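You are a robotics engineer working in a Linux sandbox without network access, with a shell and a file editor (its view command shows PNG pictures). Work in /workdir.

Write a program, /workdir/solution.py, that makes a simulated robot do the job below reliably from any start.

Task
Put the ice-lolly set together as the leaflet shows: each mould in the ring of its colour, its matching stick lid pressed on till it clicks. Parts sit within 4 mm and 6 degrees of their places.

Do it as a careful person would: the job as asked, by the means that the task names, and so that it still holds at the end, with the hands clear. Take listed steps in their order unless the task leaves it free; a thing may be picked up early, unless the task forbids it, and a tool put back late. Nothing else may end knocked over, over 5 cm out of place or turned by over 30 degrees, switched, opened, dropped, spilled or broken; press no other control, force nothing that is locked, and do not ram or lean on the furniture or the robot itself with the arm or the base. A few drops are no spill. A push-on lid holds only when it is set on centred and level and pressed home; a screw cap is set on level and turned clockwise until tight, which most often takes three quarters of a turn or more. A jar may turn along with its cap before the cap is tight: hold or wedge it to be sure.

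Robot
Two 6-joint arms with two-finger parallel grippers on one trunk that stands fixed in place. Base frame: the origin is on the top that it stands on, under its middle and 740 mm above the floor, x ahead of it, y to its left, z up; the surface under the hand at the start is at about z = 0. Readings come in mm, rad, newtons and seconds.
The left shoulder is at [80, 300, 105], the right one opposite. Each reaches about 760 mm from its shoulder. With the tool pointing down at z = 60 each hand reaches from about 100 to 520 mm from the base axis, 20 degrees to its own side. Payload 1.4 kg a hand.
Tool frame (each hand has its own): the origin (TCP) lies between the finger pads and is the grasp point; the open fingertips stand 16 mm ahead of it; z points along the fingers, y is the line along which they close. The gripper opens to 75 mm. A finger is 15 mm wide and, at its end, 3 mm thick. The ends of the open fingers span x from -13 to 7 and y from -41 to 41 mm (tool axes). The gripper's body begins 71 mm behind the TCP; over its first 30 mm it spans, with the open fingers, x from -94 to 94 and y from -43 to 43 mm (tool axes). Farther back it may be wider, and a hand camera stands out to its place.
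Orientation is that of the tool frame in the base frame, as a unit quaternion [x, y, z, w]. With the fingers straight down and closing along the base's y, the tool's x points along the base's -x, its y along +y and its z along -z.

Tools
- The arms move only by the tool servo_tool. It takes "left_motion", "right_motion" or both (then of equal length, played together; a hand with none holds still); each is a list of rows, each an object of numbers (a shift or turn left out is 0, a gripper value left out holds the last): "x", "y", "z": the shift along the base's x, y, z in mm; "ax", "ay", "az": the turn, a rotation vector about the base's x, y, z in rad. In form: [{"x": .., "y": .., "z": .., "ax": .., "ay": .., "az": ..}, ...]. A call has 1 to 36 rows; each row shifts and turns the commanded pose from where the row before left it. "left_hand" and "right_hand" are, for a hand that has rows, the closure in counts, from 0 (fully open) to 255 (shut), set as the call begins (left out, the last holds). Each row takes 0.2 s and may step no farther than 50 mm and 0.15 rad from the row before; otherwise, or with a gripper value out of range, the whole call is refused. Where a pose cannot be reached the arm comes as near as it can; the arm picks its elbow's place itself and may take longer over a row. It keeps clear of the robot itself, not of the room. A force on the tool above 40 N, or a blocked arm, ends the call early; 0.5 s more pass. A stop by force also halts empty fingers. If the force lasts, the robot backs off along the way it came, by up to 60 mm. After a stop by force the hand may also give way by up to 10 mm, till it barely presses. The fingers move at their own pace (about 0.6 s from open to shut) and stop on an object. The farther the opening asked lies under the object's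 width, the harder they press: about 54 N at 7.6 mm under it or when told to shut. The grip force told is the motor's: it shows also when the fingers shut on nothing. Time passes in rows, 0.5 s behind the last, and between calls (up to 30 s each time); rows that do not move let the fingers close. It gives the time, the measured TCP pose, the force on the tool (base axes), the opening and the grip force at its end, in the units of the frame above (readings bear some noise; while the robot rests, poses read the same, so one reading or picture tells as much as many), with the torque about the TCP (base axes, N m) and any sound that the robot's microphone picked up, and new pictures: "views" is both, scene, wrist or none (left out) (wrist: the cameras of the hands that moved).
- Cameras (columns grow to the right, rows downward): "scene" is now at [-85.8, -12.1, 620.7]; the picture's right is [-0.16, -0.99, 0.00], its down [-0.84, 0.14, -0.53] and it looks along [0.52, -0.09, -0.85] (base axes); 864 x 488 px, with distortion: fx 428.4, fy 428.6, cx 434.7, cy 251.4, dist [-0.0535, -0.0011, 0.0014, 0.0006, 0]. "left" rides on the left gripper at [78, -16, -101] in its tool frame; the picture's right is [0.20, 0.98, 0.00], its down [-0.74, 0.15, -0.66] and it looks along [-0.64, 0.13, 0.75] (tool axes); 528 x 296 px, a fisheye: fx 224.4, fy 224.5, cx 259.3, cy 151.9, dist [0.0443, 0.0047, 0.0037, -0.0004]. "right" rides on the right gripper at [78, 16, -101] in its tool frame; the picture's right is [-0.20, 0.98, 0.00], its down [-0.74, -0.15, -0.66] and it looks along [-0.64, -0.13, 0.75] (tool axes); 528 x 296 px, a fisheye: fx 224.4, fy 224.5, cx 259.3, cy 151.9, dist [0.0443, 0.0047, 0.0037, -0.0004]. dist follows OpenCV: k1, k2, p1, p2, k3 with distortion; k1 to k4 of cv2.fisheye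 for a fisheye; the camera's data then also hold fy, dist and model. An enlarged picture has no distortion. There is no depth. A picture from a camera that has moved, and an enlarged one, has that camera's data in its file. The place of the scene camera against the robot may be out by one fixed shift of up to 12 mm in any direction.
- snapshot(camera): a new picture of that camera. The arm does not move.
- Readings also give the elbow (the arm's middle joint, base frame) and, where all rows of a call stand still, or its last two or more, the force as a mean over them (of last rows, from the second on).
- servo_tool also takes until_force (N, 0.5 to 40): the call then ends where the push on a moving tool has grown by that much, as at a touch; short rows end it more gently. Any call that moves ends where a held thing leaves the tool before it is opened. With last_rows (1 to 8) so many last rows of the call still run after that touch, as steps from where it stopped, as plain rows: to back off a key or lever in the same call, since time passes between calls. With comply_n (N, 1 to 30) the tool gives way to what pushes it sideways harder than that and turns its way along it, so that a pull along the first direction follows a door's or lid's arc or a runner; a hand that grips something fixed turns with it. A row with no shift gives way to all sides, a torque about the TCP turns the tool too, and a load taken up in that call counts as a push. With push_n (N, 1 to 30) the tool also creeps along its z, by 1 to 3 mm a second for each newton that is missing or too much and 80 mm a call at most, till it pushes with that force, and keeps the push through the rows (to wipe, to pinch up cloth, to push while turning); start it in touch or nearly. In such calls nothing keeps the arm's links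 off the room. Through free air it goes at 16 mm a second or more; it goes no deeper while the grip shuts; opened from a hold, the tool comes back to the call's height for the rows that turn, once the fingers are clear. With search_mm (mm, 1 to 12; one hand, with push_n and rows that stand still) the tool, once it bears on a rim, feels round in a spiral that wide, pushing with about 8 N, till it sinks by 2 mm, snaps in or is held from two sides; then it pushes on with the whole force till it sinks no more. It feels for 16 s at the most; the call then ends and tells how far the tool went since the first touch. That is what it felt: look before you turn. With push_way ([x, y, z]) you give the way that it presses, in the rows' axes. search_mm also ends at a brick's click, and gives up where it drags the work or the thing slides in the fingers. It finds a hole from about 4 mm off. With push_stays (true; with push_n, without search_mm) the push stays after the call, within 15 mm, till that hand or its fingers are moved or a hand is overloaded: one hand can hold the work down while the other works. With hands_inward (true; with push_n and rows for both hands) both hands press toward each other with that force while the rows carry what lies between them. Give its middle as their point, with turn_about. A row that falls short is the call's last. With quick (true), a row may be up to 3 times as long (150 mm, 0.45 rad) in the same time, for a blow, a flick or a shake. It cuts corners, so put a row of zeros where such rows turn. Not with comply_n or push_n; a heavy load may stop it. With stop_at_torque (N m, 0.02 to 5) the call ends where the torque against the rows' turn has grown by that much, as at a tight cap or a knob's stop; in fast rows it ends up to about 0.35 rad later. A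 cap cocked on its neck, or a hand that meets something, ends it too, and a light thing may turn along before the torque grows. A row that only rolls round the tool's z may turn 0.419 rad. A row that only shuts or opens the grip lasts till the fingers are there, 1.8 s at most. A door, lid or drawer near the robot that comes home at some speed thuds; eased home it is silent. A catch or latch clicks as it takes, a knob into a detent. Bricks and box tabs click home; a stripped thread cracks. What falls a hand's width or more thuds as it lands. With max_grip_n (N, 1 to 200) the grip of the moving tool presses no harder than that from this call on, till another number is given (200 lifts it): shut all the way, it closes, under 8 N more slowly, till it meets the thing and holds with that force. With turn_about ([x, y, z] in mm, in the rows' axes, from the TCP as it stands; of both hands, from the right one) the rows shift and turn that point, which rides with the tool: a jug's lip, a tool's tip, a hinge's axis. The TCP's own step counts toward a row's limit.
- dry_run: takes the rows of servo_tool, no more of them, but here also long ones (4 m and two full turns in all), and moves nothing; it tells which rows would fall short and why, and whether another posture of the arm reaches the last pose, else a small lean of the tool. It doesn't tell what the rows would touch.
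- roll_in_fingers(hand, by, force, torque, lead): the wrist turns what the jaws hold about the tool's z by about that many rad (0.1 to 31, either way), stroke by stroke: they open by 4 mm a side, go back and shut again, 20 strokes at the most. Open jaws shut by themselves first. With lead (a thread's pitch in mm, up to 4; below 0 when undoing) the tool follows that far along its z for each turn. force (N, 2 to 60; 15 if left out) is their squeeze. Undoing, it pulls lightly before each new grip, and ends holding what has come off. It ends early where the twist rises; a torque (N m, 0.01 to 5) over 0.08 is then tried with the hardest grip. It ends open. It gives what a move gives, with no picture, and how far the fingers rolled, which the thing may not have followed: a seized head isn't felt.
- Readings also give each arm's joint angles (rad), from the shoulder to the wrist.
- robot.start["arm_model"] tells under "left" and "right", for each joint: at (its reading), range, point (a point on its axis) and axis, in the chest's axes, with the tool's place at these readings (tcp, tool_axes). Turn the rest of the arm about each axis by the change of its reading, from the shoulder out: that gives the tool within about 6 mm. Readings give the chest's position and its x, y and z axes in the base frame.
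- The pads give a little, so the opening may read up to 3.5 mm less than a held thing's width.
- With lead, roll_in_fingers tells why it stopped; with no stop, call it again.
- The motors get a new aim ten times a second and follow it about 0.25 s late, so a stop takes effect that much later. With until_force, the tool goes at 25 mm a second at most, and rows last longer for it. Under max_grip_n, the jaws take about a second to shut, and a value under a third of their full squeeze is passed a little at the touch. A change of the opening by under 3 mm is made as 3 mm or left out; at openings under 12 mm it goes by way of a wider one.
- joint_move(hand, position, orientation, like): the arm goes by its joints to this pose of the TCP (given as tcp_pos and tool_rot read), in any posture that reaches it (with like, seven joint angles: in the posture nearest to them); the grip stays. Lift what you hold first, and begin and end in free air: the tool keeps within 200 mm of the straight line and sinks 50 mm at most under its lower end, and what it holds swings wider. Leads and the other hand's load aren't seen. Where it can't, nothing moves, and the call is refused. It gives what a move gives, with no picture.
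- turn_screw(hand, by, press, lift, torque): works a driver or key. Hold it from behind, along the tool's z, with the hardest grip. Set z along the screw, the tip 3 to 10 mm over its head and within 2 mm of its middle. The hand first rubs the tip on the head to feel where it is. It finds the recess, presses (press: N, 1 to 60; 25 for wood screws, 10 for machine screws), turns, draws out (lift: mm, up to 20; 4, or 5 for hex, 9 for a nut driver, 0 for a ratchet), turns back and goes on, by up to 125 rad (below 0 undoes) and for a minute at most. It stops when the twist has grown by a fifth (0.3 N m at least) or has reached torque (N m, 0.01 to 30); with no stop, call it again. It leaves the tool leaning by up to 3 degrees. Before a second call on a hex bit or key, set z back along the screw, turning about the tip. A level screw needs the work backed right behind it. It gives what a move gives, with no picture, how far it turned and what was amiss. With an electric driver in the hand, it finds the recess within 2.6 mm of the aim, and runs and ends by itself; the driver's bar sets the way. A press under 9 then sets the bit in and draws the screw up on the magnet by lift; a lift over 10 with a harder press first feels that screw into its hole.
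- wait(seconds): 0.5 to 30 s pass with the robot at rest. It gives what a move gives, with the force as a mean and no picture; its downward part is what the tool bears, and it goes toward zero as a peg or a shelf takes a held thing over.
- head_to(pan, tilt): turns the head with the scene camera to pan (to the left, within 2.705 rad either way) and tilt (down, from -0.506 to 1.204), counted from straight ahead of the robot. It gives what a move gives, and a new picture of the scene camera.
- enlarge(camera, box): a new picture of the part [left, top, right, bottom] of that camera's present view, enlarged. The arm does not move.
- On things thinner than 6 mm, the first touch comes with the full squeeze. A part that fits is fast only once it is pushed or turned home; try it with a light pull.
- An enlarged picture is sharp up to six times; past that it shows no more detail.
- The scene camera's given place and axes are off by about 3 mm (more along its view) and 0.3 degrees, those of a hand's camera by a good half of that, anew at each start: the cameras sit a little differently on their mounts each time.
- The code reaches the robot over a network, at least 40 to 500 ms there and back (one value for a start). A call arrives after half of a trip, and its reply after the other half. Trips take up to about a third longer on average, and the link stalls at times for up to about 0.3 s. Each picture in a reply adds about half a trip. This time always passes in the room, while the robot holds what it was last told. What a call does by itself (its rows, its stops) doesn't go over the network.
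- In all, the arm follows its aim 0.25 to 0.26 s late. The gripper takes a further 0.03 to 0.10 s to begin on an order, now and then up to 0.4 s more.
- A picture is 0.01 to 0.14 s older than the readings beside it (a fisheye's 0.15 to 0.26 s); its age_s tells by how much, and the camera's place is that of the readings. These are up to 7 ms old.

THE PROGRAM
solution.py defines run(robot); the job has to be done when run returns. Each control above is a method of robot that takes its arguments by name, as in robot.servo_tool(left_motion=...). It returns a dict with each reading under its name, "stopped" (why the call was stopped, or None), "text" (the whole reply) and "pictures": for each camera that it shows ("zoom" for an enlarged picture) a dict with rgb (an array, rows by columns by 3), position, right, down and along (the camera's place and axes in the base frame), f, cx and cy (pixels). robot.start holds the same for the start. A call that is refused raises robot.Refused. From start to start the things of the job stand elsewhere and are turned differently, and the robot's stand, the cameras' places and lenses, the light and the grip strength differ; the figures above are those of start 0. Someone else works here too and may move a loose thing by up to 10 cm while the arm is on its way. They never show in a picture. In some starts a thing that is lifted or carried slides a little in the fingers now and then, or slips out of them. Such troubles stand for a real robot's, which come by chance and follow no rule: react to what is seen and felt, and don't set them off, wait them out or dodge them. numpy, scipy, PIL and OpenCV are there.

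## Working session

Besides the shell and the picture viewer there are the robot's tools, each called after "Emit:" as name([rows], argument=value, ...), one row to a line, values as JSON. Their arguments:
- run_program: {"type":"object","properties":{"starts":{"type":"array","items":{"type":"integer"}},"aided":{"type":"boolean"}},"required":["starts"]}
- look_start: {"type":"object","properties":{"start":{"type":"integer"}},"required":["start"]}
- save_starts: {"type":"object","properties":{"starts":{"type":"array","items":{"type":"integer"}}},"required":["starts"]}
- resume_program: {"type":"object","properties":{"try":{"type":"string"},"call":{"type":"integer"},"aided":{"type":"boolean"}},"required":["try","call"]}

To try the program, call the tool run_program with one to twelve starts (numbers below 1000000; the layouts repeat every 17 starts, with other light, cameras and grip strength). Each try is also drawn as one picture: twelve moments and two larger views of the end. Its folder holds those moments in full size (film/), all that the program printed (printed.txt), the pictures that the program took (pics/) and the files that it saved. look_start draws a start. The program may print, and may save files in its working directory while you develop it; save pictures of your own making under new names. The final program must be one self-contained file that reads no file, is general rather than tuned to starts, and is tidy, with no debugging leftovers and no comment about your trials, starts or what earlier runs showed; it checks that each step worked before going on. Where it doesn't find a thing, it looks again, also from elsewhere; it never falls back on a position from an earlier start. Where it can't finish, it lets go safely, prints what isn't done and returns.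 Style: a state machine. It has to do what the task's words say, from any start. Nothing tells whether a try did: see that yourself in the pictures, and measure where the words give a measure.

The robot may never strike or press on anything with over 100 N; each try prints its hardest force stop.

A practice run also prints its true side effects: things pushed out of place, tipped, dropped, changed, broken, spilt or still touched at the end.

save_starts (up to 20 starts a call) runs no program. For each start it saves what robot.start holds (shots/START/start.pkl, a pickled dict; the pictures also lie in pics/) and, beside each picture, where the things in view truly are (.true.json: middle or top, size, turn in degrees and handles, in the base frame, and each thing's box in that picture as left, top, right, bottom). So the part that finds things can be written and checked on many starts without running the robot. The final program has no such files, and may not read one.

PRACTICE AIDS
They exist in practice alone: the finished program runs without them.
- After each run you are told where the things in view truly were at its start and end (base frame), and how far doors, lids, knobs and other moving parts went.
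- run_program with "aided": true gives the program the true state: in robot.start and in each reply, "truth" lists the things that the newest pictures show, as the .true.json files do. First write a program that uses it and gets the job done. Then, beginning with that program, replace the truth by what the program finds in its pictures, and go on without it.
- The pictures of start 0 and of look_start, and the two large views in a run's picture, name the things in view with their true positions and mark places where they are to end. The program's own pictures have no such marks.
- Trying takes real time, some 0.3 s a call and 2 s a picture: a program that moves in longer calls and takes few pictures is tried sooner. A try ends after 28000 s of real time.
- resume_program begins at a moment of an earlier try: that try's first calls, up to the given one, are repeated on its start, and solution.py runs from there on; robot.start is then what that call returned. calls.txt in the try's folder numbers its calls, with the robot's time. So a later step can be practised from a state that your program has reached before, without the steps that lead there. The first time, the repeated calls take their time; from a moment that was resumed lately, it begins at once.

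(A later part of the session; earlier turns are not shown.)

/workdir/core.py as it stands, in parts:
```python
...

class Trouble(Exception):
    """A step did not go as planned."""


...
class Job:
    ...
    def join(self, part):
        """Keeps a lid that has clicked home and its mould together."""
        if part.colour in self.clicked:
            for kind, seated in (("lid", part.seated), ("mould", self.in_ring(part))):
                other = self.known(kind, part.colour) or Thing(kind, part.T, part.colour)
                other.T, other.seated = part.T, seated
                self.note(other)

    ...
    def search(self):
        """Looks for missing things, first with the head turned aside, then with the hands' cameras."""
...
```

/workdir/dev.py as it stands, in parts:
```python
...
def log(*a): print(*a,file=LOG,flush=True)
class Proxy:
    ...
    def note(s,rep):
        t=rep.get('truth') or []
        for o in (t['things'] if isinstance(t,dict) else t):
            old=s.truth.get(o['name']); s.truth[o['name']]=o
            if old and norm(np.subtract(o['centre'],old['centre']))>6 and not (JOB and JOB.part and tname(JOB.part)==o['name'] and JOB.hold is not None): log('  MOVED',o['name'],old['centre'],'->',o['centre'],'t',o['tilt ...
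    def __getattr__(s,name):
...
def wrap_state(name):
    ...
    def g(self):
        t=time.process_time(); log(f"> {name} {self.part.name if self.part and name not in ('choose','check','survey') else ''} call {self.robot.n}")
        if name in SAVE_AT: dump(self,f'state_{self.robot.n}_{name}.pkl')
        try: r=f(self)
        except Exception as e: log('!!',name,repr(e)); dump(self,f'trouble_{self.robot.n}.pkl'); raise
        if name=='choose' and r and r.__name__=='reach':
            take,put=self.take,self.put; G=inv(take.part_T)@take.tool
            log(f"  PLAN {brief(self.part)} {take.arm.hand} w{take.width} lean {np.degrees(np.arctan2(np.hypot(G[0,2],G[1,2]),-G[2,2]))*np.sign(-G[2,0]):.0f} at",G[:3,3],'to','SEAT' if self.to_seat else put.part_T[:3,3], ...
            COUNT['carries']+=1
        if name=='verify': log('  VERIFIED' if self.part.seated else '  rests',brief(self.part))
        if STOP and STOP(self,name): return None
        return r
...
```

```bash
cd /workdir && sed -i "s/'t',o\['tilt'\],'call'/'t',o.get('tilt'),'call'/; s/if old and norm/if old and 'shirt' not in o['name'] and norm/" dev.py && cat > lt.sh <<'E'
#!/bin/bash
# lt.sh run start [width]: plans, troubles and results only (plain successes folded)
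python3 - $@ <<'P'
import sys,re
L=[l.rstrip() for l in open(f'/workdir/runs/{sys.argv[1]}_start{sys.argv[2]}/log.txt')]
w=int(sys.argv[3]) if len(sys.argv)>3 else 130; call=0; out=[]
for l in L:
    m=re.match(r'> \w+ .*call (\d+)',l)
    if m: call=m.group(1)
    if re.search(r'PLAN|MOVED|^!!|VERIFIED|  rests|NOT CONF|found|Traceback|Error|^> (search|unload|give_up|let_go|inspect|rake|drag)',l):
        l=re.sub(r' ways .*','',l).replace('np.float64',''); l=re.sub(r'(\d)\.\d*',r'\1',l); l=re.sub(r'\[ +','[',l); l=re.sub(r' +',' ',l).replace("Trouble(","").strip()
        if 'VERIFIED' in l and out and 'PLAN' in out[-1]:
            out[-1]='ok '+' '.join(out[-1].split()[2:4]); continue
        out.append(f'{call} {l}'[:w])
s='\n'.join(out); print(re.sub(r'(?m)^(ok .*)\n(?=ok )',r'\1; ',s))
P
E
for s in 0 2 7; do echo == $s; ./lt.sh 029 $s; done
```

```text
== 0
ok plate [246
62 PLAN yellow mould [131 139 19] t87 left w42 lean 105 at [-4 0 -8] to [223 -178 21] t86
79 rests yellow mould [194 -155 16] t84
ok yellow mould; ok orange mould; ok red mould; ok purple mould; ok blue mould; ok green mould
231 > inspect yellow lid call 231
231 found yellow lid [555 -364 24] t113
ok orange lid
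262 PLAN red lid [441 -551 24 ] t112 right w8 lean -75 at [-8 -0 -25] to [310 -460 28] t71
282 rests red lid [300 -461 22] t74
ok red lid
312 PLAN green lid [421 -381 56] t0 right w16 lean 60 at [-2 3 24] to [209 -75 20] t71
331 rests green lid [205 -70 16] t74
335 !! choose 'no way to take the yellow lid')
344 > inspect yellow lid call 344
344 found yellow lid [555 -363 24] t113
347 !! choose 'no way to take the yellow lid')
357 > inspect yellow lid call 357
357 found yellow lid [555 -364 24] t114
360 !! choose 'no way to take the yellow lid')
ok purple lid
398 PLAN blue lid [526 -132 24] t113 right w8 lean -97 at [0 0 -28] to [256 -325 29 ] t112
417 rests blue lid [257 -331 31] t115
420 PLAN blue lid [257 -331 31] t115 right w16 lean 90 at [-9 0 16] to [348 -353 28] t71
438 rests blue lid [350 -357 27] t71
ok blue lid; ok green lid
== 2
38 PLAN plate [255 -431 15 ] t0 right w8 lean 0 at [0 0 20] to SEAT t0
47 !! carry 'the right arm was stopped: stopped in row 18 (right hand): the held thing left the tool; the commanded pose is now th
ok plate [317; ok yellow mould
109 PLAN orange mould [511 134 50] t1 left w42 lean 30 at [0 -0 -7] to SEAT t0
122 !! seat_mould 'the orange mould cannot be made out in the hand')
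137 VERIFIED orange mould [254 -68 54] t0
141 PLAN red mould [245 218 50] t1 left w42 lean 30 at [0 -0 -7] to SEAT t0
161 MOVED red lolly mould [238, -132, 63] -> [240, -132, 56] t 7 call 162
163 rests red mould [240 -131 55] t8
166 PLAN red mould [240 -131 55] t8 right w42 lean 30 at [-0 0 -7] to SEAT t0
180 rests red mould [241 -129 55] t6
ok red mould; ok purple mould; ok blue mould
249 PLAN green mould [528 209 50] t1 left w42 lean 30 at [-0 0 -7] to SEAT t0
259 > unload green mould call 259
267 rests green mould [502 202 48] t1
270 PLAN green mould [502 202 48] t1 left w42 lean 30 at [0 0 -7] to SEAT t0
292 MOVED green lolly mould [327, -154, 68] -> [328, -154, 55] t 0 call 293
294 VERIFIED green mould [328 -152 54] t0
297 > inspect red lid call 297
297 found red lid [553 -440 23] t112
ok yellow lid
327 PLAN orange lid [488 -110 24 ] t113 right w8 lean -75 at [-4 7 -25] to [152 -484 20] t71
346 rests orange lid [160 -483 14] t74
ok orange lid
376 PLAN purple lid [468 -537 24] t113 unsure right w8 lean 158 at [0 0 -28] to [467 -32 21 ] t112
393 rests purple lid [463 -41 24] t111
396 PLAN green lid [420 -378 56] t0 right w16 lean 68 at [0 0 22] to [301 -321 28] t71
406 !! carry 'the right arm was stopped: stopped in row 24 (right hand): the held thing left the tool; the commanded pose is now t
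408 found green lid [367 -316 32] t113
418 !! choose 'no way to take the red lid')
427 > inspect red lid call 427
427 found red lid [553 -441 23] t112
430 !! choose 'no way to take the red lid')
440 > inspect red lid call 440
440 found red lid [553 -440 24] t113
443 !! choose 'no way to take the red lid')
ok purple lid
483 PLAN blue lid [554 -152 17] t71 right w16 lean 67 at [-7 -4 19] to SEAT t0
487 MOVED leaflet [677, -127, 133] -> [688, -124, 133] t 0 call 488
506 VERIFIED blue lid [343 -90 89 ] t0
509 PLAN green lid [367 -316 32] t113 right w8 lean -113 at [0 0 -28] to [302 -429 29 ] t112
524 rests green lid [303 -434 30] t116
527 PLAN green lid [303 -434 30] t116 right w16 lean 98 at [-8 0 14] to [272 -353 28] t71
544 rests green lid [266 -357 27] t71
547 PLAN green lid [266 -357 27] t71 right w16 lean 45 at [-0 0 22] to SEAT t0
556 !! carry 'the right arm was stopped: stopped in row 14 (right hand): the held thing left the tool; the commanded pose is now t
557 MOVED green stick lid [288, -309, 28] -> [236, -327, 32] t 112 call 558
558 found green lid [237 -327 32] t112
568 PLAN green lid [237 -327 32] t112 right w16 lean 98 at [-8 -0 14] to [552 -135 20] t71
587 rests green lid [547 -131 16] t70
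589 fit162 NOT CONFIRMED green lid [547 -131 16] t70 ((150), (69))
599 PLAN green lid [547 -131 16] t70 right w16 lean 52 at [-2 -2 25 ] to SEAT t0
603 MOVED leaflet [688, -124, 133] -> [695, -121, 133] t 0 call 604
621 VERIFIED green lid [328 -152 89 ] t0
== 7
ok plate [278; ok yellow mould; ok orange mould; ok red mould; ok purple mould
152 PLAN blue mould [331 245 50] t0 left w42 lean 30 at [0 -0 -7] to SEAT t0
167 MOVED blue lolly mould [287, 13, 68] -> [285, 15, 55] t 0 call 168
169 VERIFIED blue mould [286 13 54] t0
ok green mould
194 > inspect yellow lid call 194
194 found yellow lid [477 -448 24] t113
197 PLAN yellow lid [477 -448 24] t113 right w16 lean 120 at [-7 0 17] to [157 216 20] t71
216 rests yellow lid [162 208 12] t65
ok yellow lid; ok orange lid
275 PLAN red lid [319 -421 31] t127 right w8 lean -97 at [-0 -0 -28] to [284 -224 29 ] t112
290 rests red lid [291 -227 29] t122
293 PLAN red lid [291 -227 29] t122 right w8 lean -67 at [-8 0 -24] to [229 -80 20] t71
309 rests red lid [235 -86 16] t70
ok red lid
340 PLAN purple lid [606 -533 24] t112 right w8 lean -60 at [0 0 -28] to [323 -344 29 ] t112
359 rests purple lid [324 -335 33] t112
362 PLAN purple lid [324 -335 33] t112 right w16 lean 67 at [-8 -0 19] to SEAT t0
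375 !! seat_lid 'the purple lid did not go down into its place')
398 VERIFIED purple lid [349 -0 89 ] t0
401 PLAN blue lid [462 -30 24 ] t113 right w16 lean 113 at [-8 0 18] to [154 -481 20] t71
420 rests blue lid [153 -475 14] t70
ok blue lid; ok green lid
```

```bash
cd /workdir && for s in 1 4 6; do echo == $s; ./lt.sh 029 $s 110; done
```

```text
== 1
38 fit11 NOT CONFIRMED purple lid [553 -534 24] t112 unsure ((15), (63))
ok plate [215
71 fit19 NOT CONFIRMED purple lid [553 -534 24] t112 unsure ((15), (63))
ok yellow mould
100 fit28 NOT CONFIRMED purple lid [553 -534 24] t112 unsure ((15), (63))
110 PLAN orange mould [416 145 50] t0 left w42 lean 30 at [-0 0 -7] to SEAT t0
129 MOVED orange lolly mould [391, -81, 69] -> [391, -82, 55] t 0 call 130
131 VERIFIED orange mould [391 -80 54] t0
133 fit37 NOT CONFIRMED purple lid [553 -534 24] t112 unsure ((15), (63))
143 PLAN red mould [331 225 50] t0 left w42 lean 30 at [0 -0 -7] to SEAT t0
163 MOVED red lolly mould [391, -18, 69] -> [392, -18, 55] t 0 call 164
165 VERIFIED red mould [391 -16 54] t0
167 fit46 NOT CONFIRMED purple lid [553 -534 24] t112 unsure ((15), (60))
ok purple mould
200 fit55 NOT CONFIRMED purple lid [553 -534 24] t112 unsure ((15), (60))
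210 PLAN blue mould [498 242 50] t0 left w42 lean 30 at [0 0 -7] to SEAT t0
232 MOVED blue lolly mould [300, -78, 69] -> [300, -79, 56] t 8 call 233
234 rests blue mould [300 -78 55 ] t7
236 fit64 NOT CONFIRMED purple lid [553 -534 24] t112 unsure ((15), (63))
ok blue mould
261 fit71 NOT CONFIRMED purple lid [553 -534 24] t112 unsure ((15), (60))
ok green mould
294 fit80 NOT CONFIRMED purple lid [553 -534 24] t112 unsure ((15), (60))
304 > inspect yellow lid call 304
304 found yellow lid [562 -406 24] t113
307 PLAN yellow lid [562 -406 24] t113 right w43 lean 135 at [-3 0 -3] to [157 -547 21 ] t112
311 MOVED yellow stick lid [560, -406, 24] -> [565, -406, 29] t 111 call 315
311 !! grasp 'the fingers closed to 37 mm on the yellow lid')
327 PLAN yellow lid [566 -403 26] t117 right w8 lean 135 at [-3 0 -31] to [141 -392 21 ] t112
331 !! grasp 'the hand met something on its way to the yellow lid')
344 PLAN yellow lid [568 -404 23] t109 right w8 lean 128 at [-6 1 -33] to [163 -188 21 ] t112
348 !! grasp 'the hand met something on its way to the yellow lid')
361 PLAN yellow lid [568 -404 22] t108 right w43 lean 128 at [-4 0 -3] to [193 -217 21 ] t112
365 !! grasp 'the fingers closed to 37 mm on the yellow lid')
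381 PLAN yellow lid [568 -405 23] t108 right w8 lean 120 at [-3 2 -30] to [156 -403 21 ] t112
385 !! grasp 'the right arm cannot reach that far')
385 !! recover 'the right arm cannot reach that far')
396 PLAN yellow lid [571 -407 21] t112 right w43 lean 135 at [-3 0 -3] to [175 -491 21] t112
400 !! grasp 'the fingers closed to 37 mm on the yellow lid')
414 PLAN yellow lid [567 -406 24 ] t112 right w43 lean 135 at [-3 0 -3] to [320 -392 29 ] t112
418 !! grasp 'the fingers closed to 37 mm on the yellow lid')
435 PLAN yellow lid [567 -407 23] t112 right w8 lean 127 at [-6 1 -33] to [310 -379 29 ] t112
439 !! grasp 'the yellow lid cannot be made out in the hand')
455 rests yellow lid [310 -388 31] t116
457 fit109 NOT CONFIRMED purple lid [553 -534 24] t112 unsure ((0), (69))
ok yellow lid
495 fit118 NOT CONFIRMED purple lid [553 -534 24] t112 unsure ((0), (69))
505 PLAN orange lid [551 -159 24] t113 right w8 lean -83 at [-7 -4 -26] to [212 -171 20] t71
524 rests orange lid [213 -167 11 ] t66
527 fit125 NOT CONFIRMED purple lid [553 -534 24] t112 unsure ((0), (69))
ok orange lid
563 fit134 NOT CONFIRMED purple lid [553 -534 24] t112 unsure ((0), (69))
ok red lid
600 fit143 NOT CONFIRMED purple lid [553 -534 24] t112 unsure ((18), (96))
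610 > inspect purple lid call 610
610 found purple lid [553 -536 24] t113
613 PLAN purple lid [553 -536 24] t113 right w8 lean 157 at [-0 0 -28] to [172 116 21 ] t112
633 rests purple lid [171 110 26] t113
ok purple lid
663 PLAN blue lid [524 -20 24] t113 left w8 lean -75 at [-7 4 -25] to [167 196 20] t71
683 rests blue lid [166 192 11] t64
ok blue lid
710 PLAN green lid [423 -470 29] t89 right w16 lean -30 at [-3 3 35] to SEAT t0
727 !! seat_lid 'the green mould is not where it was')
735 !! seat_lid 'the green mould is not where it was')
741 !! seat_lid 'the green mould is not where it was')
746 > unload green lid call 746
753 rests green lid [184 21 18] t71
ok green lid
== 4
37 > search call 37
37 found orange lid [430 48 68 ] t112
ok plate [249
77 > inspect orange mould call 77
80 > search orange mould call 80
80 found orange mould [496 -442 27] t86 unsure
92 > inspect orange mould call 92
92 found orange mould [410 -406 27] t86 unsure
95 > inspect orange mould call 95
95 found orange mould [738 -441 19] t86 unsure
98 > inspect orange mould call 98
ok yellow mould
125 fit31 NOT CONFIRMED orange mould [738 -441 19] t86 ((0), (423))
126 fit32 NOT CONFIRMED orange mould [738 -441 19] t86 ((0), (2883))
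126 found orange mould [479 -462 27] t86 unsure
135 > inspect orange mould call 135
135 found orange mould [534 -369 50] t1 unsure
138 > inspect orange mould call 138
141 > search orange mould call 141
141 found orange mould [496 -442 27] t86 unsure
153 > inspect orange mould call 153
153 found orange mould [528 -268 22] t87 unsure
156 > inspect orange mould call 156
158 PLAN orange mould [528 -268 22] t87 right w42 lean 120 at [-7 -2 -11] to [143 -395 21] t86
158 !! reach 'the orange mould is not where it was')
162 fit38 NOT CONFIRMED orange mould [528 -268 22] t87 unsure ((0), (3213))
162 found orange mould [188 444 42] t0 unsure
172 > inspect orange mould call 172
176 > search orange mould call 176
176 found orange mould [495 -442 27] t86 unsure
189 > inspect orange mould call 189
189 found orange mould [532 -276 20] t87 unsure
192 > inspect orange mould call 192
195 > search orange mould call 195
195 found orange mould [495 -442 27] t86 unsure
207 > inspect orange mould call 207
ok red mould
234 PLAN yellow lid [578 -461 17] t71 unsure right w16 lean -30 at [-3 -2 23] to [149 -565 20] t71
238 MOVED yellow stick lid [586, -457, 17] -> [582, -463, 19] t 75 call 243
245 > unload yellow lid call 245
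245 !! unload 'there is no place for the yellow lid')
245 > unload yellow lid call 245
245 !! unload 'there is no place for the yellow lid')
245 > unload yellow lid call 245
245 !! unload 'there is no place for the yellow lid')
245 > unload yellow lid call 245
245 !! unload 'there is no place for the yellow lid')
245 > unload yellow lid call 245
245 !! unload 'there is no place for the yellow lid')
245 > let_go yellow lid call 245
248 found yellow lid [586 -463 17] t71 unsure
258 PLAN yellow lid [586 -463 17] t71 unsure right w16 lean -30 at [-2 -1 26] to [151 -579 20] t71
262 !! grasp 'the yellow lid cannot be made out in the hand')
277 rests yellow lid [161 -576 17] t71
280 PLAN red lid [498 -566 56 ] t0 right w16 lean -37 at [0 3 26] to [261 -90 20] t71
292 > unload red lid call 292
292 !! unload 'there is no place for the red lid')
292 > unload red lid call 292
292 !! unload 'there is no place for the red lid')
292 > unload red lid call 292
292 !! unload 'there is no place for the red lid')
292 > unload red lid call 292
292 !! unload 'there is no place for the red lid')
292 > unload red lid call 292
292 !! unload 'there is no place for the red lid')
292 > let_go red lid call 292
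295 found red lid [498 -565 56 ] t0
306 PLAN red lid [498 -565 56 ] t0 right w16 lean 67 at [0 0 22] to [152 -20 20] t71
327 rests red lid [152 -32 10] t74
331 PLAN purple lid [422 -565 55] t0 right w16 lean 68 at [0 0 22] to [265 -579 28] t71
349 rests purple lid [268 -571 24] t63
353 PLAN green lid [422 -485 55] t0 right w16 lean 75 at [-0 0 28] to [141 88 20] t71
364 > unload green lid call 364
373 rests green lid [349 -526 20] t70
377 !! choose 'no way to take the orange mould')
386 > inspect orange mould call 386
386 found orange mould [467 -307 18] t86 unsure
389 > inspect orange mould call 389
392 > search orange mould call 392
392 found orange mould [495 -442 27] t86 unsure
404 > inspect orange mould call 404
404 found orange mould [384 -379 28 ] t87 unsure
407 > inspect orange mould call 407
408 PLAN orange mould [384 -379 28 ] t87 right w42 lean -75 at [-4 0 -5] to [261 -378 93 ] t0
408 !! reach 'the orange mould is not where it was')
412 fit85 NOT CONFIRMED orange mould [384 -379 28 ] t87 unsure ((21), (3783))
412 found orange mould [479 -463 27] t86 unsure
422 > inspect orange mould call 422
422 found orange mould [397 -400 52] t2 unsure
425 > inspect orange mould call 425
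425 found orange mould [502 -426 31] t73 unsure
428 > inspect orange mould call 428
428 found orange mould [362 -403 47] t105 unsure
432 > inspect orange mould call 432
433 PLAN green lid [349 -526 20] t70 right w16 lean 83 at [-5 0 22] to [242 -91 20] t71
452 rests green lid [234 -98 18] t71
454 fit95 NOT CONFIRMED orange mould [362 -403 47] t105 ((0), (672))
455 fit96 NOT CONFIRMED orange mould [362 -403 47] t105 ((39), (4419))
464 > search green lid call 464
464 found orange mould [487 -459 27] t86 unsure
475 > inspect orange mould call 475
475 found orange mould [377 -402 51] t0 unsure
478 > inspect orange mould call 478
478 found orange mould [438 -482 26] t86 unsure
481 > inspect orange mould call 481
481 found orange mould [405 -365 26] t86 unsure
485 > inspect orange mould call 485
486 !! choose 'no way to take the orange mould')
486 fit100 NOT CONFIRMED orange mould [405 -365 26] t86 unsure ((114), (1827))
496 > search orange mould call 496
496 found orange mould [488 -460 27] t86 unsure
507 > inspect orange mould call 507
508 !! choose 'no way to take the orange mould')
508 found orange mould [477 -461 27] t86 unsure
ok purple mould
540 PLAN blue mould [495 181 50] t1 left w42 lean 45 at [0 0 -7] to SEAT t0
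560 MOVED blue lolly mould [349, -126, 68] -> [349, -124, 56] t 17 call 561
562 rests blue mould [350 -124 54] t17
ok blue mould
582 PLAN green mould [416 205 50] t0 left w42 lean 45 at [0 0 -7] to SEAT t0
603 MOVED green lolly mould [401, -89, 68] -> [402, -89, 56] t 12 call 604
605 rests green mould [402 -89 55 ] t12
ok green mould
628 PLAN yellow lid [161 -576 17] t71 right w16 lean 30 at [-2 -0 26] to SEAT t0
644 !! seat_lid 'the yellow lid did not go down into its place')
668 VERIFIED yellow lid [351 -236 89 ] t0
ok red lid; ok purple lid
726 PLAN blue lid [546 -233 24] t113 right w16 lean 98 at [-8 0 14] to [245 -305 20] t71
745 rests blue lid [240 -303 16] t70
748 PLAN blue lid [240 -303 16] t70 right w16 lean 45 at [-3 -0 25] to SEAT t0
753 !! grasp 'the right arm was stopped: leant on')
754 !! recover 'the right arm was stopped: leant on')
755 !! survey 'the right arm was stopped: leant on')
ok blue lid; ok green lid
== 6
ok plate [268; ok yellow mould; ok orange mould
115 PLAN red mould [266 419 50] t1 left w42 lean 30 at [0 0 -7] to SEAT t0
132 MOVED red lolly mould [291, 113, 68] -> [292, 113, 55] t 0 call 133
134 VERIFIED red mould [292 113 54] t0
ok purple mould
162 PLAN blue mould [331 245 50] t0 left w42 lean 30 at [0 0 -7] to SEAT t0
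180 MOVED blue lolly mould [311, 3, 66] -> [311, 3, 55] t 0 call 181
182 VERIFIED blue mould [310 3 54] t0
185 PLAN green mould [484 336 50] t0 left w42 lean 30 at [0 0 -7] to SEAT t0
197 MOVED blue lolly mould [311, 3, 55] -> [312, 6, 63] t 13 call 203
205 VERIFIED green mould [252 30 54] t0
208 PLAN yellow lid [482 -294 56 ] t0 right w16 lean 38 at [0 0 28] to SEAT t0
229 MOVED blue lolly mould [312, 6, 63] -> [310, 3, 55] t 1 call 230
234 VERIFIED yellow lid [407 58 89 ] t0
237 PLAN orange lid [517 30 24] t113 left w8 lean 128 at [0 -0 -28] to [189 444 21 ] t112
256 rests orange lid [189 435 26] t113
259 PLAN orange lid [189 435 26] t113 left w16 lean 75 at [-8 0 18] to SEAT t0
270 > unload orange lid call 270
272 MOVED washing basket [360, 555, 45] -> [371, 556, 45] t 0 call 276
272 !! lay_down KeyError('tilt')
272 Traceback (most recent call last):
272 if old and norm(np.subtract(o['centre'],old['centre']))>6 and not (JOB and JOB.part and tname(JOB.part)==o
272 KeyError: 'tilt'
```

```bash
cd /workdir; wc -l src/*.py; ls runs | tail -12
```

```text
   175 src/p1_geometry.py
   221 src/p2_shapes.py
   265 src/p3_vision.py
   361 src/p4_finding.py
   254 src/p5_arm.py
   334 src/p6_planning.py
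   604 src/p7_job.py
  2214 total
024_start14
024_start3
025_start14
026_start14
027_start3
028_start3
029_start0
029_start1
029_start2
029_start4
029_start6
029_start7
```

```bash
cd /workdir; cat src/p1_geometry.py src/p2_shapes.py
```

```text
from itertools import combinations, islice, product

import cv2
import numpy as np
from scipy.optimize import least_squares
from scipy.sparse.csgraph import dijkstra
from scipy.spatial.transform import Rotation

# ---------------------------------------------------------------------------
# Rigid transforms (4 x 4 matrices, mm and rad)
# ---------------------------------------------------------------------------

EX, EY, EZ = np.eye(3)
rad = np.radians


def unit(v):
    v = np.asarray(v, float)
    return v / (np.linalg.norm(v, axis=-1, keepdims=True) + 1e-12)


def norm(v):
    return np.linalg.norm(v, axis=-1)


def wrap(angle):
    return (angle + np.pi) % (2 * np.pi) - np.pi


def angle_between(a, b):
    return float(np.arccos(np.clip(unit(a) @ unit(b), -1, 1)))


def rotvec(T):
    return Rotation.from_matrix(T[..., :3, :3]).as_rotvec()


def pose(position=(0, 0, 0), turn=(0, 0, 0)):
    T = np.eye(4)
    T[:3, :3] = cv2.Rodrigues(np.asarray(turn, float))[0]
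    T[:3, 3] = position
    return T


def spin(axis, angle):
    """Turns about one coordinate axis (0, 1 or 2), for any array of angles."""
    angle = np.asarray(angle, float)
    T = np.tile(np.eye(4), angle.shape + (1, 1))
    i, j = (axis + 1) % 3, (axis + 2) % 3
    T[..., i, i] = T[..., j, j] = np.cos(angle)
    T[..., j, i] = np.sin(angle)
    T[..., i, j] = -np.sin(angle)
    return T


def inv(T):
    out = np.array(T, float)
    out[..., :3, :3] = np.swapaxes(T[..., :3, :3], -1, -2)
    out[..., :3, 3] = -np.einsum("...ij,...j->...i", out[..., :3, :3], T[..., :3, 3])
    return out


def apply(T, points):
    return np.asarray(points, float) @ np.swapaxes(T[..., :3, :3], -1, -2) + (
        T[..., None, :3, 3] if T.ndim > 2 else T[:3, 3])


def shifted(T, shift):
    out = np.array(T, float)
    out[..., :3, 3] += shift
    return out


def turned(T, turn, about):
    """T turned by a rotation vector about a fixed point."""
    return pose(about, turn) @ pose(-np.asarray(about, float)) @ T


def turn_from_to(a, b):
    return unit(np.cross(a, b)) * angle_between(a, b)


def flat_pose(x, y, z, yaw):
    return pose((x, y, z), (0, 0, yaw))


def yaw_of(T):
    return float(np.arctan2(T[1, 0], T[0, 0]))


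def axial_pose(origin, axis):
    """Pose of a round part: z along its axis, y level."""
    tilt, yaw = np.arccos(np.clip(unit(axis)[2], -1, 1)), np.arctan2(axis[1], axis[0])
    return shifted(spin(2, yaw) @ spin(1, tilt), origin)


def blend(A, B, shares):
    """Poses on the straight way from A to B."""
    shares = np.asarray(shares, float)[:, None]
    out = np.tile(np.eye(4), (len(shares), 1, 1))
    out[:, :3, :3] = Rotation.from_rotvec(shares * rotvec(B @ inv(A))).as_matrix() @ A[:3, :3]
    out[:, :3, 3] = A[:3, 3] + shares * (B[:3, 3] - A[:3, 3])
    return out


def step_between(A, B):
    """The shift and the turn that lead from one pose to another."""
    return np.r_[B[:3, 3] - A[:3, 3], rotvec(B @ inv(A))]


def stepped(T, step):
    return shifted(turned(T, step[3:], T[:3, 3]), step[:3])


def apart(A, B):
    """Distance and angle between two poses."""
    return tuple(norm(step_between(A, B).reshape(2, 3)).tolist())


# ---------------------------------------------------------------------------
# Arm kinematics. Joints are counted as for the right arm: base, shoulder,
# elbow, wrist pitch, wrist yaw (0 = straight), roll.
# ---------------------------------------------------------------------------

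HANDS = ("left", "right")
ARM_BASE = {"left": np.array([60.0, 300.0, 0.0]), "right": np.array([60.0, -300.0, 0.0])}
SHOULDER = np.array([20.0, 0.0, 105.1])
UPPER_ARM = 264.0
FOREARM = np.array([-60.0, 0.0, 245.0])
WRIST = 73.6
TOOL = np.array([44.0, 0.0, 166.7])
JOINT_LOW = np.array([-2.58, -1.535, 0.035, -1.535, -1.535, -2.059])
JOINT_HIGH = np.array([2.58, 2.059, 3.054, 1.535, 1.535, 2.059])


def joints_from_reading(hand, reading):
    mirror = 1.0 if hand == "right" else -1.0
    a = np.asarray(reading, float)
    return np.array([mirror * a[0], a[1], a[3], a[4], mirror * (a[5] - np.pi / 2), mirror * a[6]])


def link_frames(hand, q):
    """Frames at the six joints and at the TCP."""
    q = np.asarray(q, float)
    frames = [shifted(spin(2, q[..., 0]), ARM_BASE[hand])]
    steps = ((SHOULDER, 1), (UPPER_ARM * EZ, 1), (FOREARM, 1), (WRIST * EZ, 0), (0 * EZ, 2))
    for k, (offset, axis) in enumerate(steps):
        frames.append(frames[-1] @ shifted(spin(axis, q[..., k + 1]), offset))
    frames.append(frames[-1] @ pose(TOOL))
    return frames


def forward(hand, q):
    return link_frames(hand, q)[-1]


def inverse(hand, T):
    """Joint angles for tool poses, and how far (about rad) the arm is from being stretched or folded."""
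    R = T[..., :3, :3]
    w = T[..., :3, 3] - R @ TOOL - ARM_BASE[hand]
    base = np.arctan2(w[..., 1], w[..., 0])
    M = spin(2, -base)[..., :3, :3] @ R
    pitch = (np.arctan2(M[..., 0, 2], M[..., 2, 2]) + 0.5) % (2 * np.pi) - 0.5
    yaw = -np.arcsin(np.clip(M[..., 1, 2], -1, 1))
    roll = np.arctan2(M[..., 1, 0], M[..., 1, 1])
    out = np.hypot(w[..., 0], w[..., 1])
    r = out - SHOULDER[0] - WRIST * np.sin(pitch)
    z = w[..., 2] - SHOULDER[2] - WRIST * np.cos(pitch)
    span, fore = np.hypot(r, z) + 1e-9, norm(FOREARM)
    bend = np.arccos(np.clip((span ** 2 - UPPER_ARM ** 2 - fore ** 2) / (2 * UPPER_ARM * fore), -1, 1))
    shoulder = np.arctan2(r, z) - np.arctan2(fore * np.sin(bend), UPPER_ARM + fore * np.cos(bend))
    elbow = bend - np.arctan2(FOREARM[0], FOREARM[2])
    q = np.stack([base, shoulder, elbow, pitch - shoulder - elbow, yaw, roll], -1)
    stretch = np.where(bend > 0, bend - 0.3, (UPPER_ARM + fore - span) / 200 - 0.3)
    return q, np.minimum(stretch / 2, (out - 90) / 200)


# ---------------------------------------------------------------------------
# Shapes. Each tells its distance from points, its distance from rays and the
# corners of its convex pieces.
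# ---------------------------------------------------------------------------

COARSE_TURNS = np.linspace(0, np.pi, 19)
FINE_TURNS = np.linspace(-1, 1, 11) * np.pi / 22


class Round:
    """A union of convex pieces about the z axis, each a list of circles (height, radius) from the top down."""

    def __init__(self, *pieces):
        self.pieces = [np.array(piece, float) for piece in pieces]
        self.height, self.radius = np.vstack(self.pieces).T
        sizes = [len(piece) for piece in pieces]
        self.first = np.cumsum([0] + sizes[:-1])
        self.piece_of = np.repeat(np.arange(len(sizes)), sizes)
        self.solid = min(sizes) > 1

    def corners(self, T, count=32):
        a = np.linspace(0, 2 * np.pi, count, endpoint=False)
        return [apply(T, np.stack([np.outer(p[:, 1], np.cos(a)), np.outer(p[:, 1], np.sin(a)),
                                   np.outer(p[:, 0], 1 + 0 * a)], -1).reshape(-1, 3)) for p in self.pieces]

    def lowest(self, T):
        """The lowest point of the shape at a pose."""
        down = unit(T[2, 2] * T[:3, 2] - EZ) * (abs(T[2, 2]) < 0.99999)
        points = T[:3, 3] + self.height[:, None] * T[:3, 2] + self.radius[:, None] * down
        return points[points[:, 2].argmin()]

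    def skin(self, spacing):
        """Points spread over the surface."""
        points = []
        for piece in self.pieces:
            for z in np.linspace(piece[0, 0], piece[-1, 0], 2 + int((piece[0, 0] - piece[-1, 0]) / spacing)):
                r = np.interp(-z, -piece[:, 0], piece[:, 1])
                a = np.linspace(0, 2 * np.pi, 3 + int(2 * np.pi * r / spacing), endpoint=False)
                points.append(np.c_[r * np.cos(a), r * np.sin(a), z + 0 * a])
        return np.vstack(points)

    def distance(self, points):
        r, z = np.hypot(points[..., 0], points[..., 1]), points[..., 2]
        out = []
        for piece in self.pieces:
            side = r - np.interp(-z, -piece[:, 0], piece[:, 1])
            end = np.maximum(z - piece[0, 0], piece[-1, 0] - z)
            out.append(np.hypot(np.maximum(side, 0), np.maximum(end, 0)) + np.minimum(np.maximum(side, end), 0))
        return np.min(out, 0)

    def ray_gap(self, T, outline):
        """For each ray: its signed distance from the silhouette, the normal and the nearest point."""
        o, d, axis, origin = outline.origin, outline.ray, T[:3, 2], T[:3, 3]
        rows = np.arange(len(d))
        cosine = d @ axis
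        sine = np.sqrt(np.maximum(1 - cosine ** 2, 1e-12))
        e1 = (axis - cosine[:, None] * d) / sine[:, None]
        u = np.sum((o - origin) * e1, 1)
        across = o - origin - u[:, None] * e1 - np.sum((o - origin) * d, 1)[:, None] * d
        v, e2 = norm(across), unit(across)

        def gaps(turns):
            c, s = np.cos(turns), np.sin(turns)
            reach = ((sine[:, None] * c)[..., None] * self.height
                     + np.hypot(cosine[:, None] * c, s)[..., None] * self.radius)
            return (u[:, None] * c + v[:, None] * s)[..., None] - reach

        coarse = np.minimum.reduceat(gaps(COARSE_TURNS[None]), self.first, axis=2)
        piece = coarse.max(1).argmin(1)
        turns = COARSE_TURNS[coarse[rows, :, piece].argmax(1)][:, None] + FINE_TURNS
        fine = np.where((self.piece_of == piece[:, None])[:, None], gaps(turns), np.inf)
        best = fine.min(2).argmax(1)
        circle = fine[rows, best].argmin(1)
        turn = turns[rows, best][:, None]
        normal = np.cos(turn) * e1 + np.sin(turn) * e2
        on_rim = (origin + self.height[circle, None] * axis
                  + self.radius[circle, None] * unit(normal - (normal @ axis)[:, None] * axis))
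        side = np.cross(axis, normal)
        slant = np.sum(d * side, 1)
        depth = (np.sum((origin - o) * side, 1) * slant + 0.02 * np.sum((on_rim - o) * d, 1)) / (slant ** 2 + 0.02)
        return fine[rows, best, circle], normal, o + depth[:, None] * d


class Box:
    """A box between two corners, with holes (x, y, radius) along z."""

    solid = True

    def __init__(self, low, high, holes=()):
        self.low, self.high, self.holes = np.array(low, float), np.array(high, float), holes
        self.middle, self.half = (self.low + self.high) / 2, (self.high - self.low) / 2

    def corners(self, T, count=None):
        return [apply(T, list(product(*zip(self.low, self.high))))]

    def skin(self, spacing):
        points = np.array(list(product(*(np.linspace(a, b, 2 + int((b - a) / spacing))
                                         for a, b in zip(self.low, self.high)))))
        return points[self.distance(points) < 0.1]

    def distance(self, points):
        beyond = np.abs(points - self.middle) - self.half
        out = norm(np.maximum(beyond, 0)) + np.minimum(beyond.max(-1), 0)
        for x, y, radius in self.holes:
            out = np.maximum(out, radius - np.hypot(points[..., 0] - x, points[..., 1] - y))
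        return out

    def ray_gap(self, T, outline):
        o, d = apply(inv(T), outline.origin) - self.middle, outline.ray @ T[:3, :3]
        rows = np.arange(len(d))
        normals = unit(np.cross(d[:, None], np.eye(3)))
        normals *= np.sign(np.sum(normals * o[:, None], -1, keepdims=True))
        gaps = np.sum(normals * o[:, None], -1) - np.abs(normals) @ self.half
        edge = gaps.argmax(1)
        normal, flat = normals[rows, edge], d * (1 - np.eye(3)[edge])
        depth = np.sum((np.sign(normal) * self.half - o) * flat, 1) / (np.sum(flat * flat, 1) + 1e-9)
        return gaps[rows, edge], normal @ T[:3, :3].T, outline.origin + depth[:, None] * outline.ray

    def ray_hit(self, T, origin, rays):
        """How far each ray runs until it meets the box."""
        o, d = apply(inv(T), origin), rays @ T[:3, :3] + 1e-9
        a, b = (self.low - o) / d, (self.high - o) / d
        enter, leave = np.minimum(a, b).max(-1), np.maximum(a, b).min(-1)
        return np.where((enter < leave) & (enter > 0), enter, np.inf)


# ---------------------------------------------------------------------------
# The things on the table, each a list of members (colour, shape, pose).
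# A mould's origin is the middle of its mouth and a lid's the middle of its
# disc's underside, so the two agree on a closed mould. The plate's origin is
# the middle of its upper face; its large hole and the stand's thick pin are at +x.
# ---------------------------------------------------------------------------

HERE = np.eye(4)
MOULD = Round([(0, 21), (-14, 21)], [(-14, 18), (-57, 18), (-85, 11.5)])
LID = Round([(36, 4), (34.8, 6.8), (32, 8), (4, 8)], [(4, 20.5), (3, 21.5), (0, 21.5)],
            [(0, 15.5), (-6, 15.5), (-8, 13.5)], [(-8, 4), (-49, 4), (-52, 1.5)])
SHAPES = {"mould": MOULD, "lid": LID, "closed mould": Round(*LID.pieces[:2], *MOULD.pieces)}
KINDS = ("mould", "lid")
RINGS = {"yellow": (64, 46), "orange": (0, 46), "red": (-64, 46),
         "purple": (64, -46), "blue": (0, -46), "green": (-64, -46)}
COLOURS = tuple(RINGS)
PIN_X, PIN_TOP, PLATE_TOP, MOULD_TOP = 104.0, 68.0, 56.0, 97.0
PIN_RADII = (4.0, 7.0)
LID_HOLES = [(x, y, 15) for x in (47, 122) for y in (-80, 0, 80)]
BOARD_TOP, LID_RACK_TOP = 8.0, 64.0


def board_with_rack(near, far, top, holes):
    boxes = [Box((-155, -140, 0), (155, 140, 8)), Box((near, -120, top - 6), (far, 120, top), holes),
             Box((near, -120, 8), (far, -114, top)), Box((near, 114, 8), (far, 120, top))]
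    return [("teal", box, HERE) for box in boxes]


MODELS = {
    "plate": [(None, Box((-118, -76, -6), (118, 76, 0), [xy + (19,) for xy in RINGS.values()]), HERE),
              (None, Box((-26, -4, 0), (26, 4, 28)), HERE)]
    + [(colour, Round([(0, 27)]), pose(xy + (0,))) for colour, xy in RINGS.items()],
    "stand": [("steel", Box((-120, -78, 4), (120, 78, 12)), HERE)]
    + [(None, Round([(50, 11), (12, 11)], [(PIN_TOP, r), (50, r)]), pose((x, 0, 0)))
       for x, r in zip((-PIN_X, PIN_X), PIN_RADII)],
    "mould rack": board_with_rack(-80, 75, 44, [(x, y, 19) for x in (-45, 40) for y in (-80, 0, 80)]),
    "lid rack": board_with_rack(17.5, 152, LID_RACK_TOP, LID_HOLES),
    "leaflet": [(None, Box((0, -211, 0), (6, 211, 299)), spin(1, rad(30)))],
    "basket": [(None, Box((-155, -76, 0), (155, 76, 92)), HERE), (None, Box((-140, -60, 0), (140, 76, 138)), HERE)],
    "table": [(None, Box((-850, 0, -50), (0, 1220, 0)), HERE), (None, Box((0, -50, 0), (50, 1220, 900)), HERE),
              (None, Box((-1400, -50, 0), (0, 0, 900)), HERE)],
    "robot": [(None, Round([(40, 56), (0, 56)], [(560, 34), (40, 34)]), pose((7, 0, 0)))]
    + [(None, Box((-36, -101, 0), (36, 101, 4)), pose(base)) for base in ARM_BASE.values()],
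}


class Thing:
    def __init__(self, kind, T, colour=None):
        self.kind, self.colour, self.T = kind, colour, T
        self.name = f"{colour} {kind}" if colour else kind
        self.shape = SHAPES.get(kind)
        self.members = [(colour, self.shape, HERE)] if self.shape else MODELS[kind]
        self.sure = True        # its pose has been measured
        self.seated = False     # it is in its place in the set
        self.cleared = False    # it can still be taken once the set is built

    def placed(self, T=None):
        T = self.T if T is None else T
        return [(colour, shape, T @ local) for colour, shape, local in self.members]

    def skin(self, spacing=9.0):
        return np.vstack([apply(local, shape.skin(spacing)) for _, shape, local in self.members if shape.solid])

    def middle(self, T=None):
        height = (self.shape.height.min() + self.shape.height.max()) / 2 if self.shape else 0.0
        return apply(self.T if T is None else T, height * EZ)


class Obstacles:
    """Solid members that spheres have to keep clear of."""

    def __init__(self, members):
        self.solids = []
        for _, shape, T in members:
            if shape.solid:
                corners = np.vstack(shape.corners(T, 12))
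                self.solids.append((shape, inv(T), corners.min(0) - 1, corners.max(0) + 1))

    def clearance(self, centres, radii, enough):
        """The least gap of each set of spheres (the last but one axis), counted up to enough."""
        points = centres.reshape(-1, 3)
        radii = np.broadcast_to(radii, centres.shape[:-1]).ravel()
        gap = np.full(len(points), float(enough))
        if len(points):
            low, high = (points.T - radii - enough).copy(), (points.T + radii + enough).copy()
            least, most = low.min(1), high.max(1)
            for shape, to_local, a, b in self.solids:
                if np.all(least < b) and np.all(most > a):
                    near = np.flatnonzero((low[2] < b[2]) & (low[1] < b[1]) & (high[1] > a[1])
                                          & (low[0] < b[0]) & (high[0] > a[0]))
                    if len(near):
                        gap[near] = np.minimum(gap[near], shape.distance(apply(to_local, points[near])) - radii[near])
        return gap.reshape(centres.shape[:-1]).min(-1)
```

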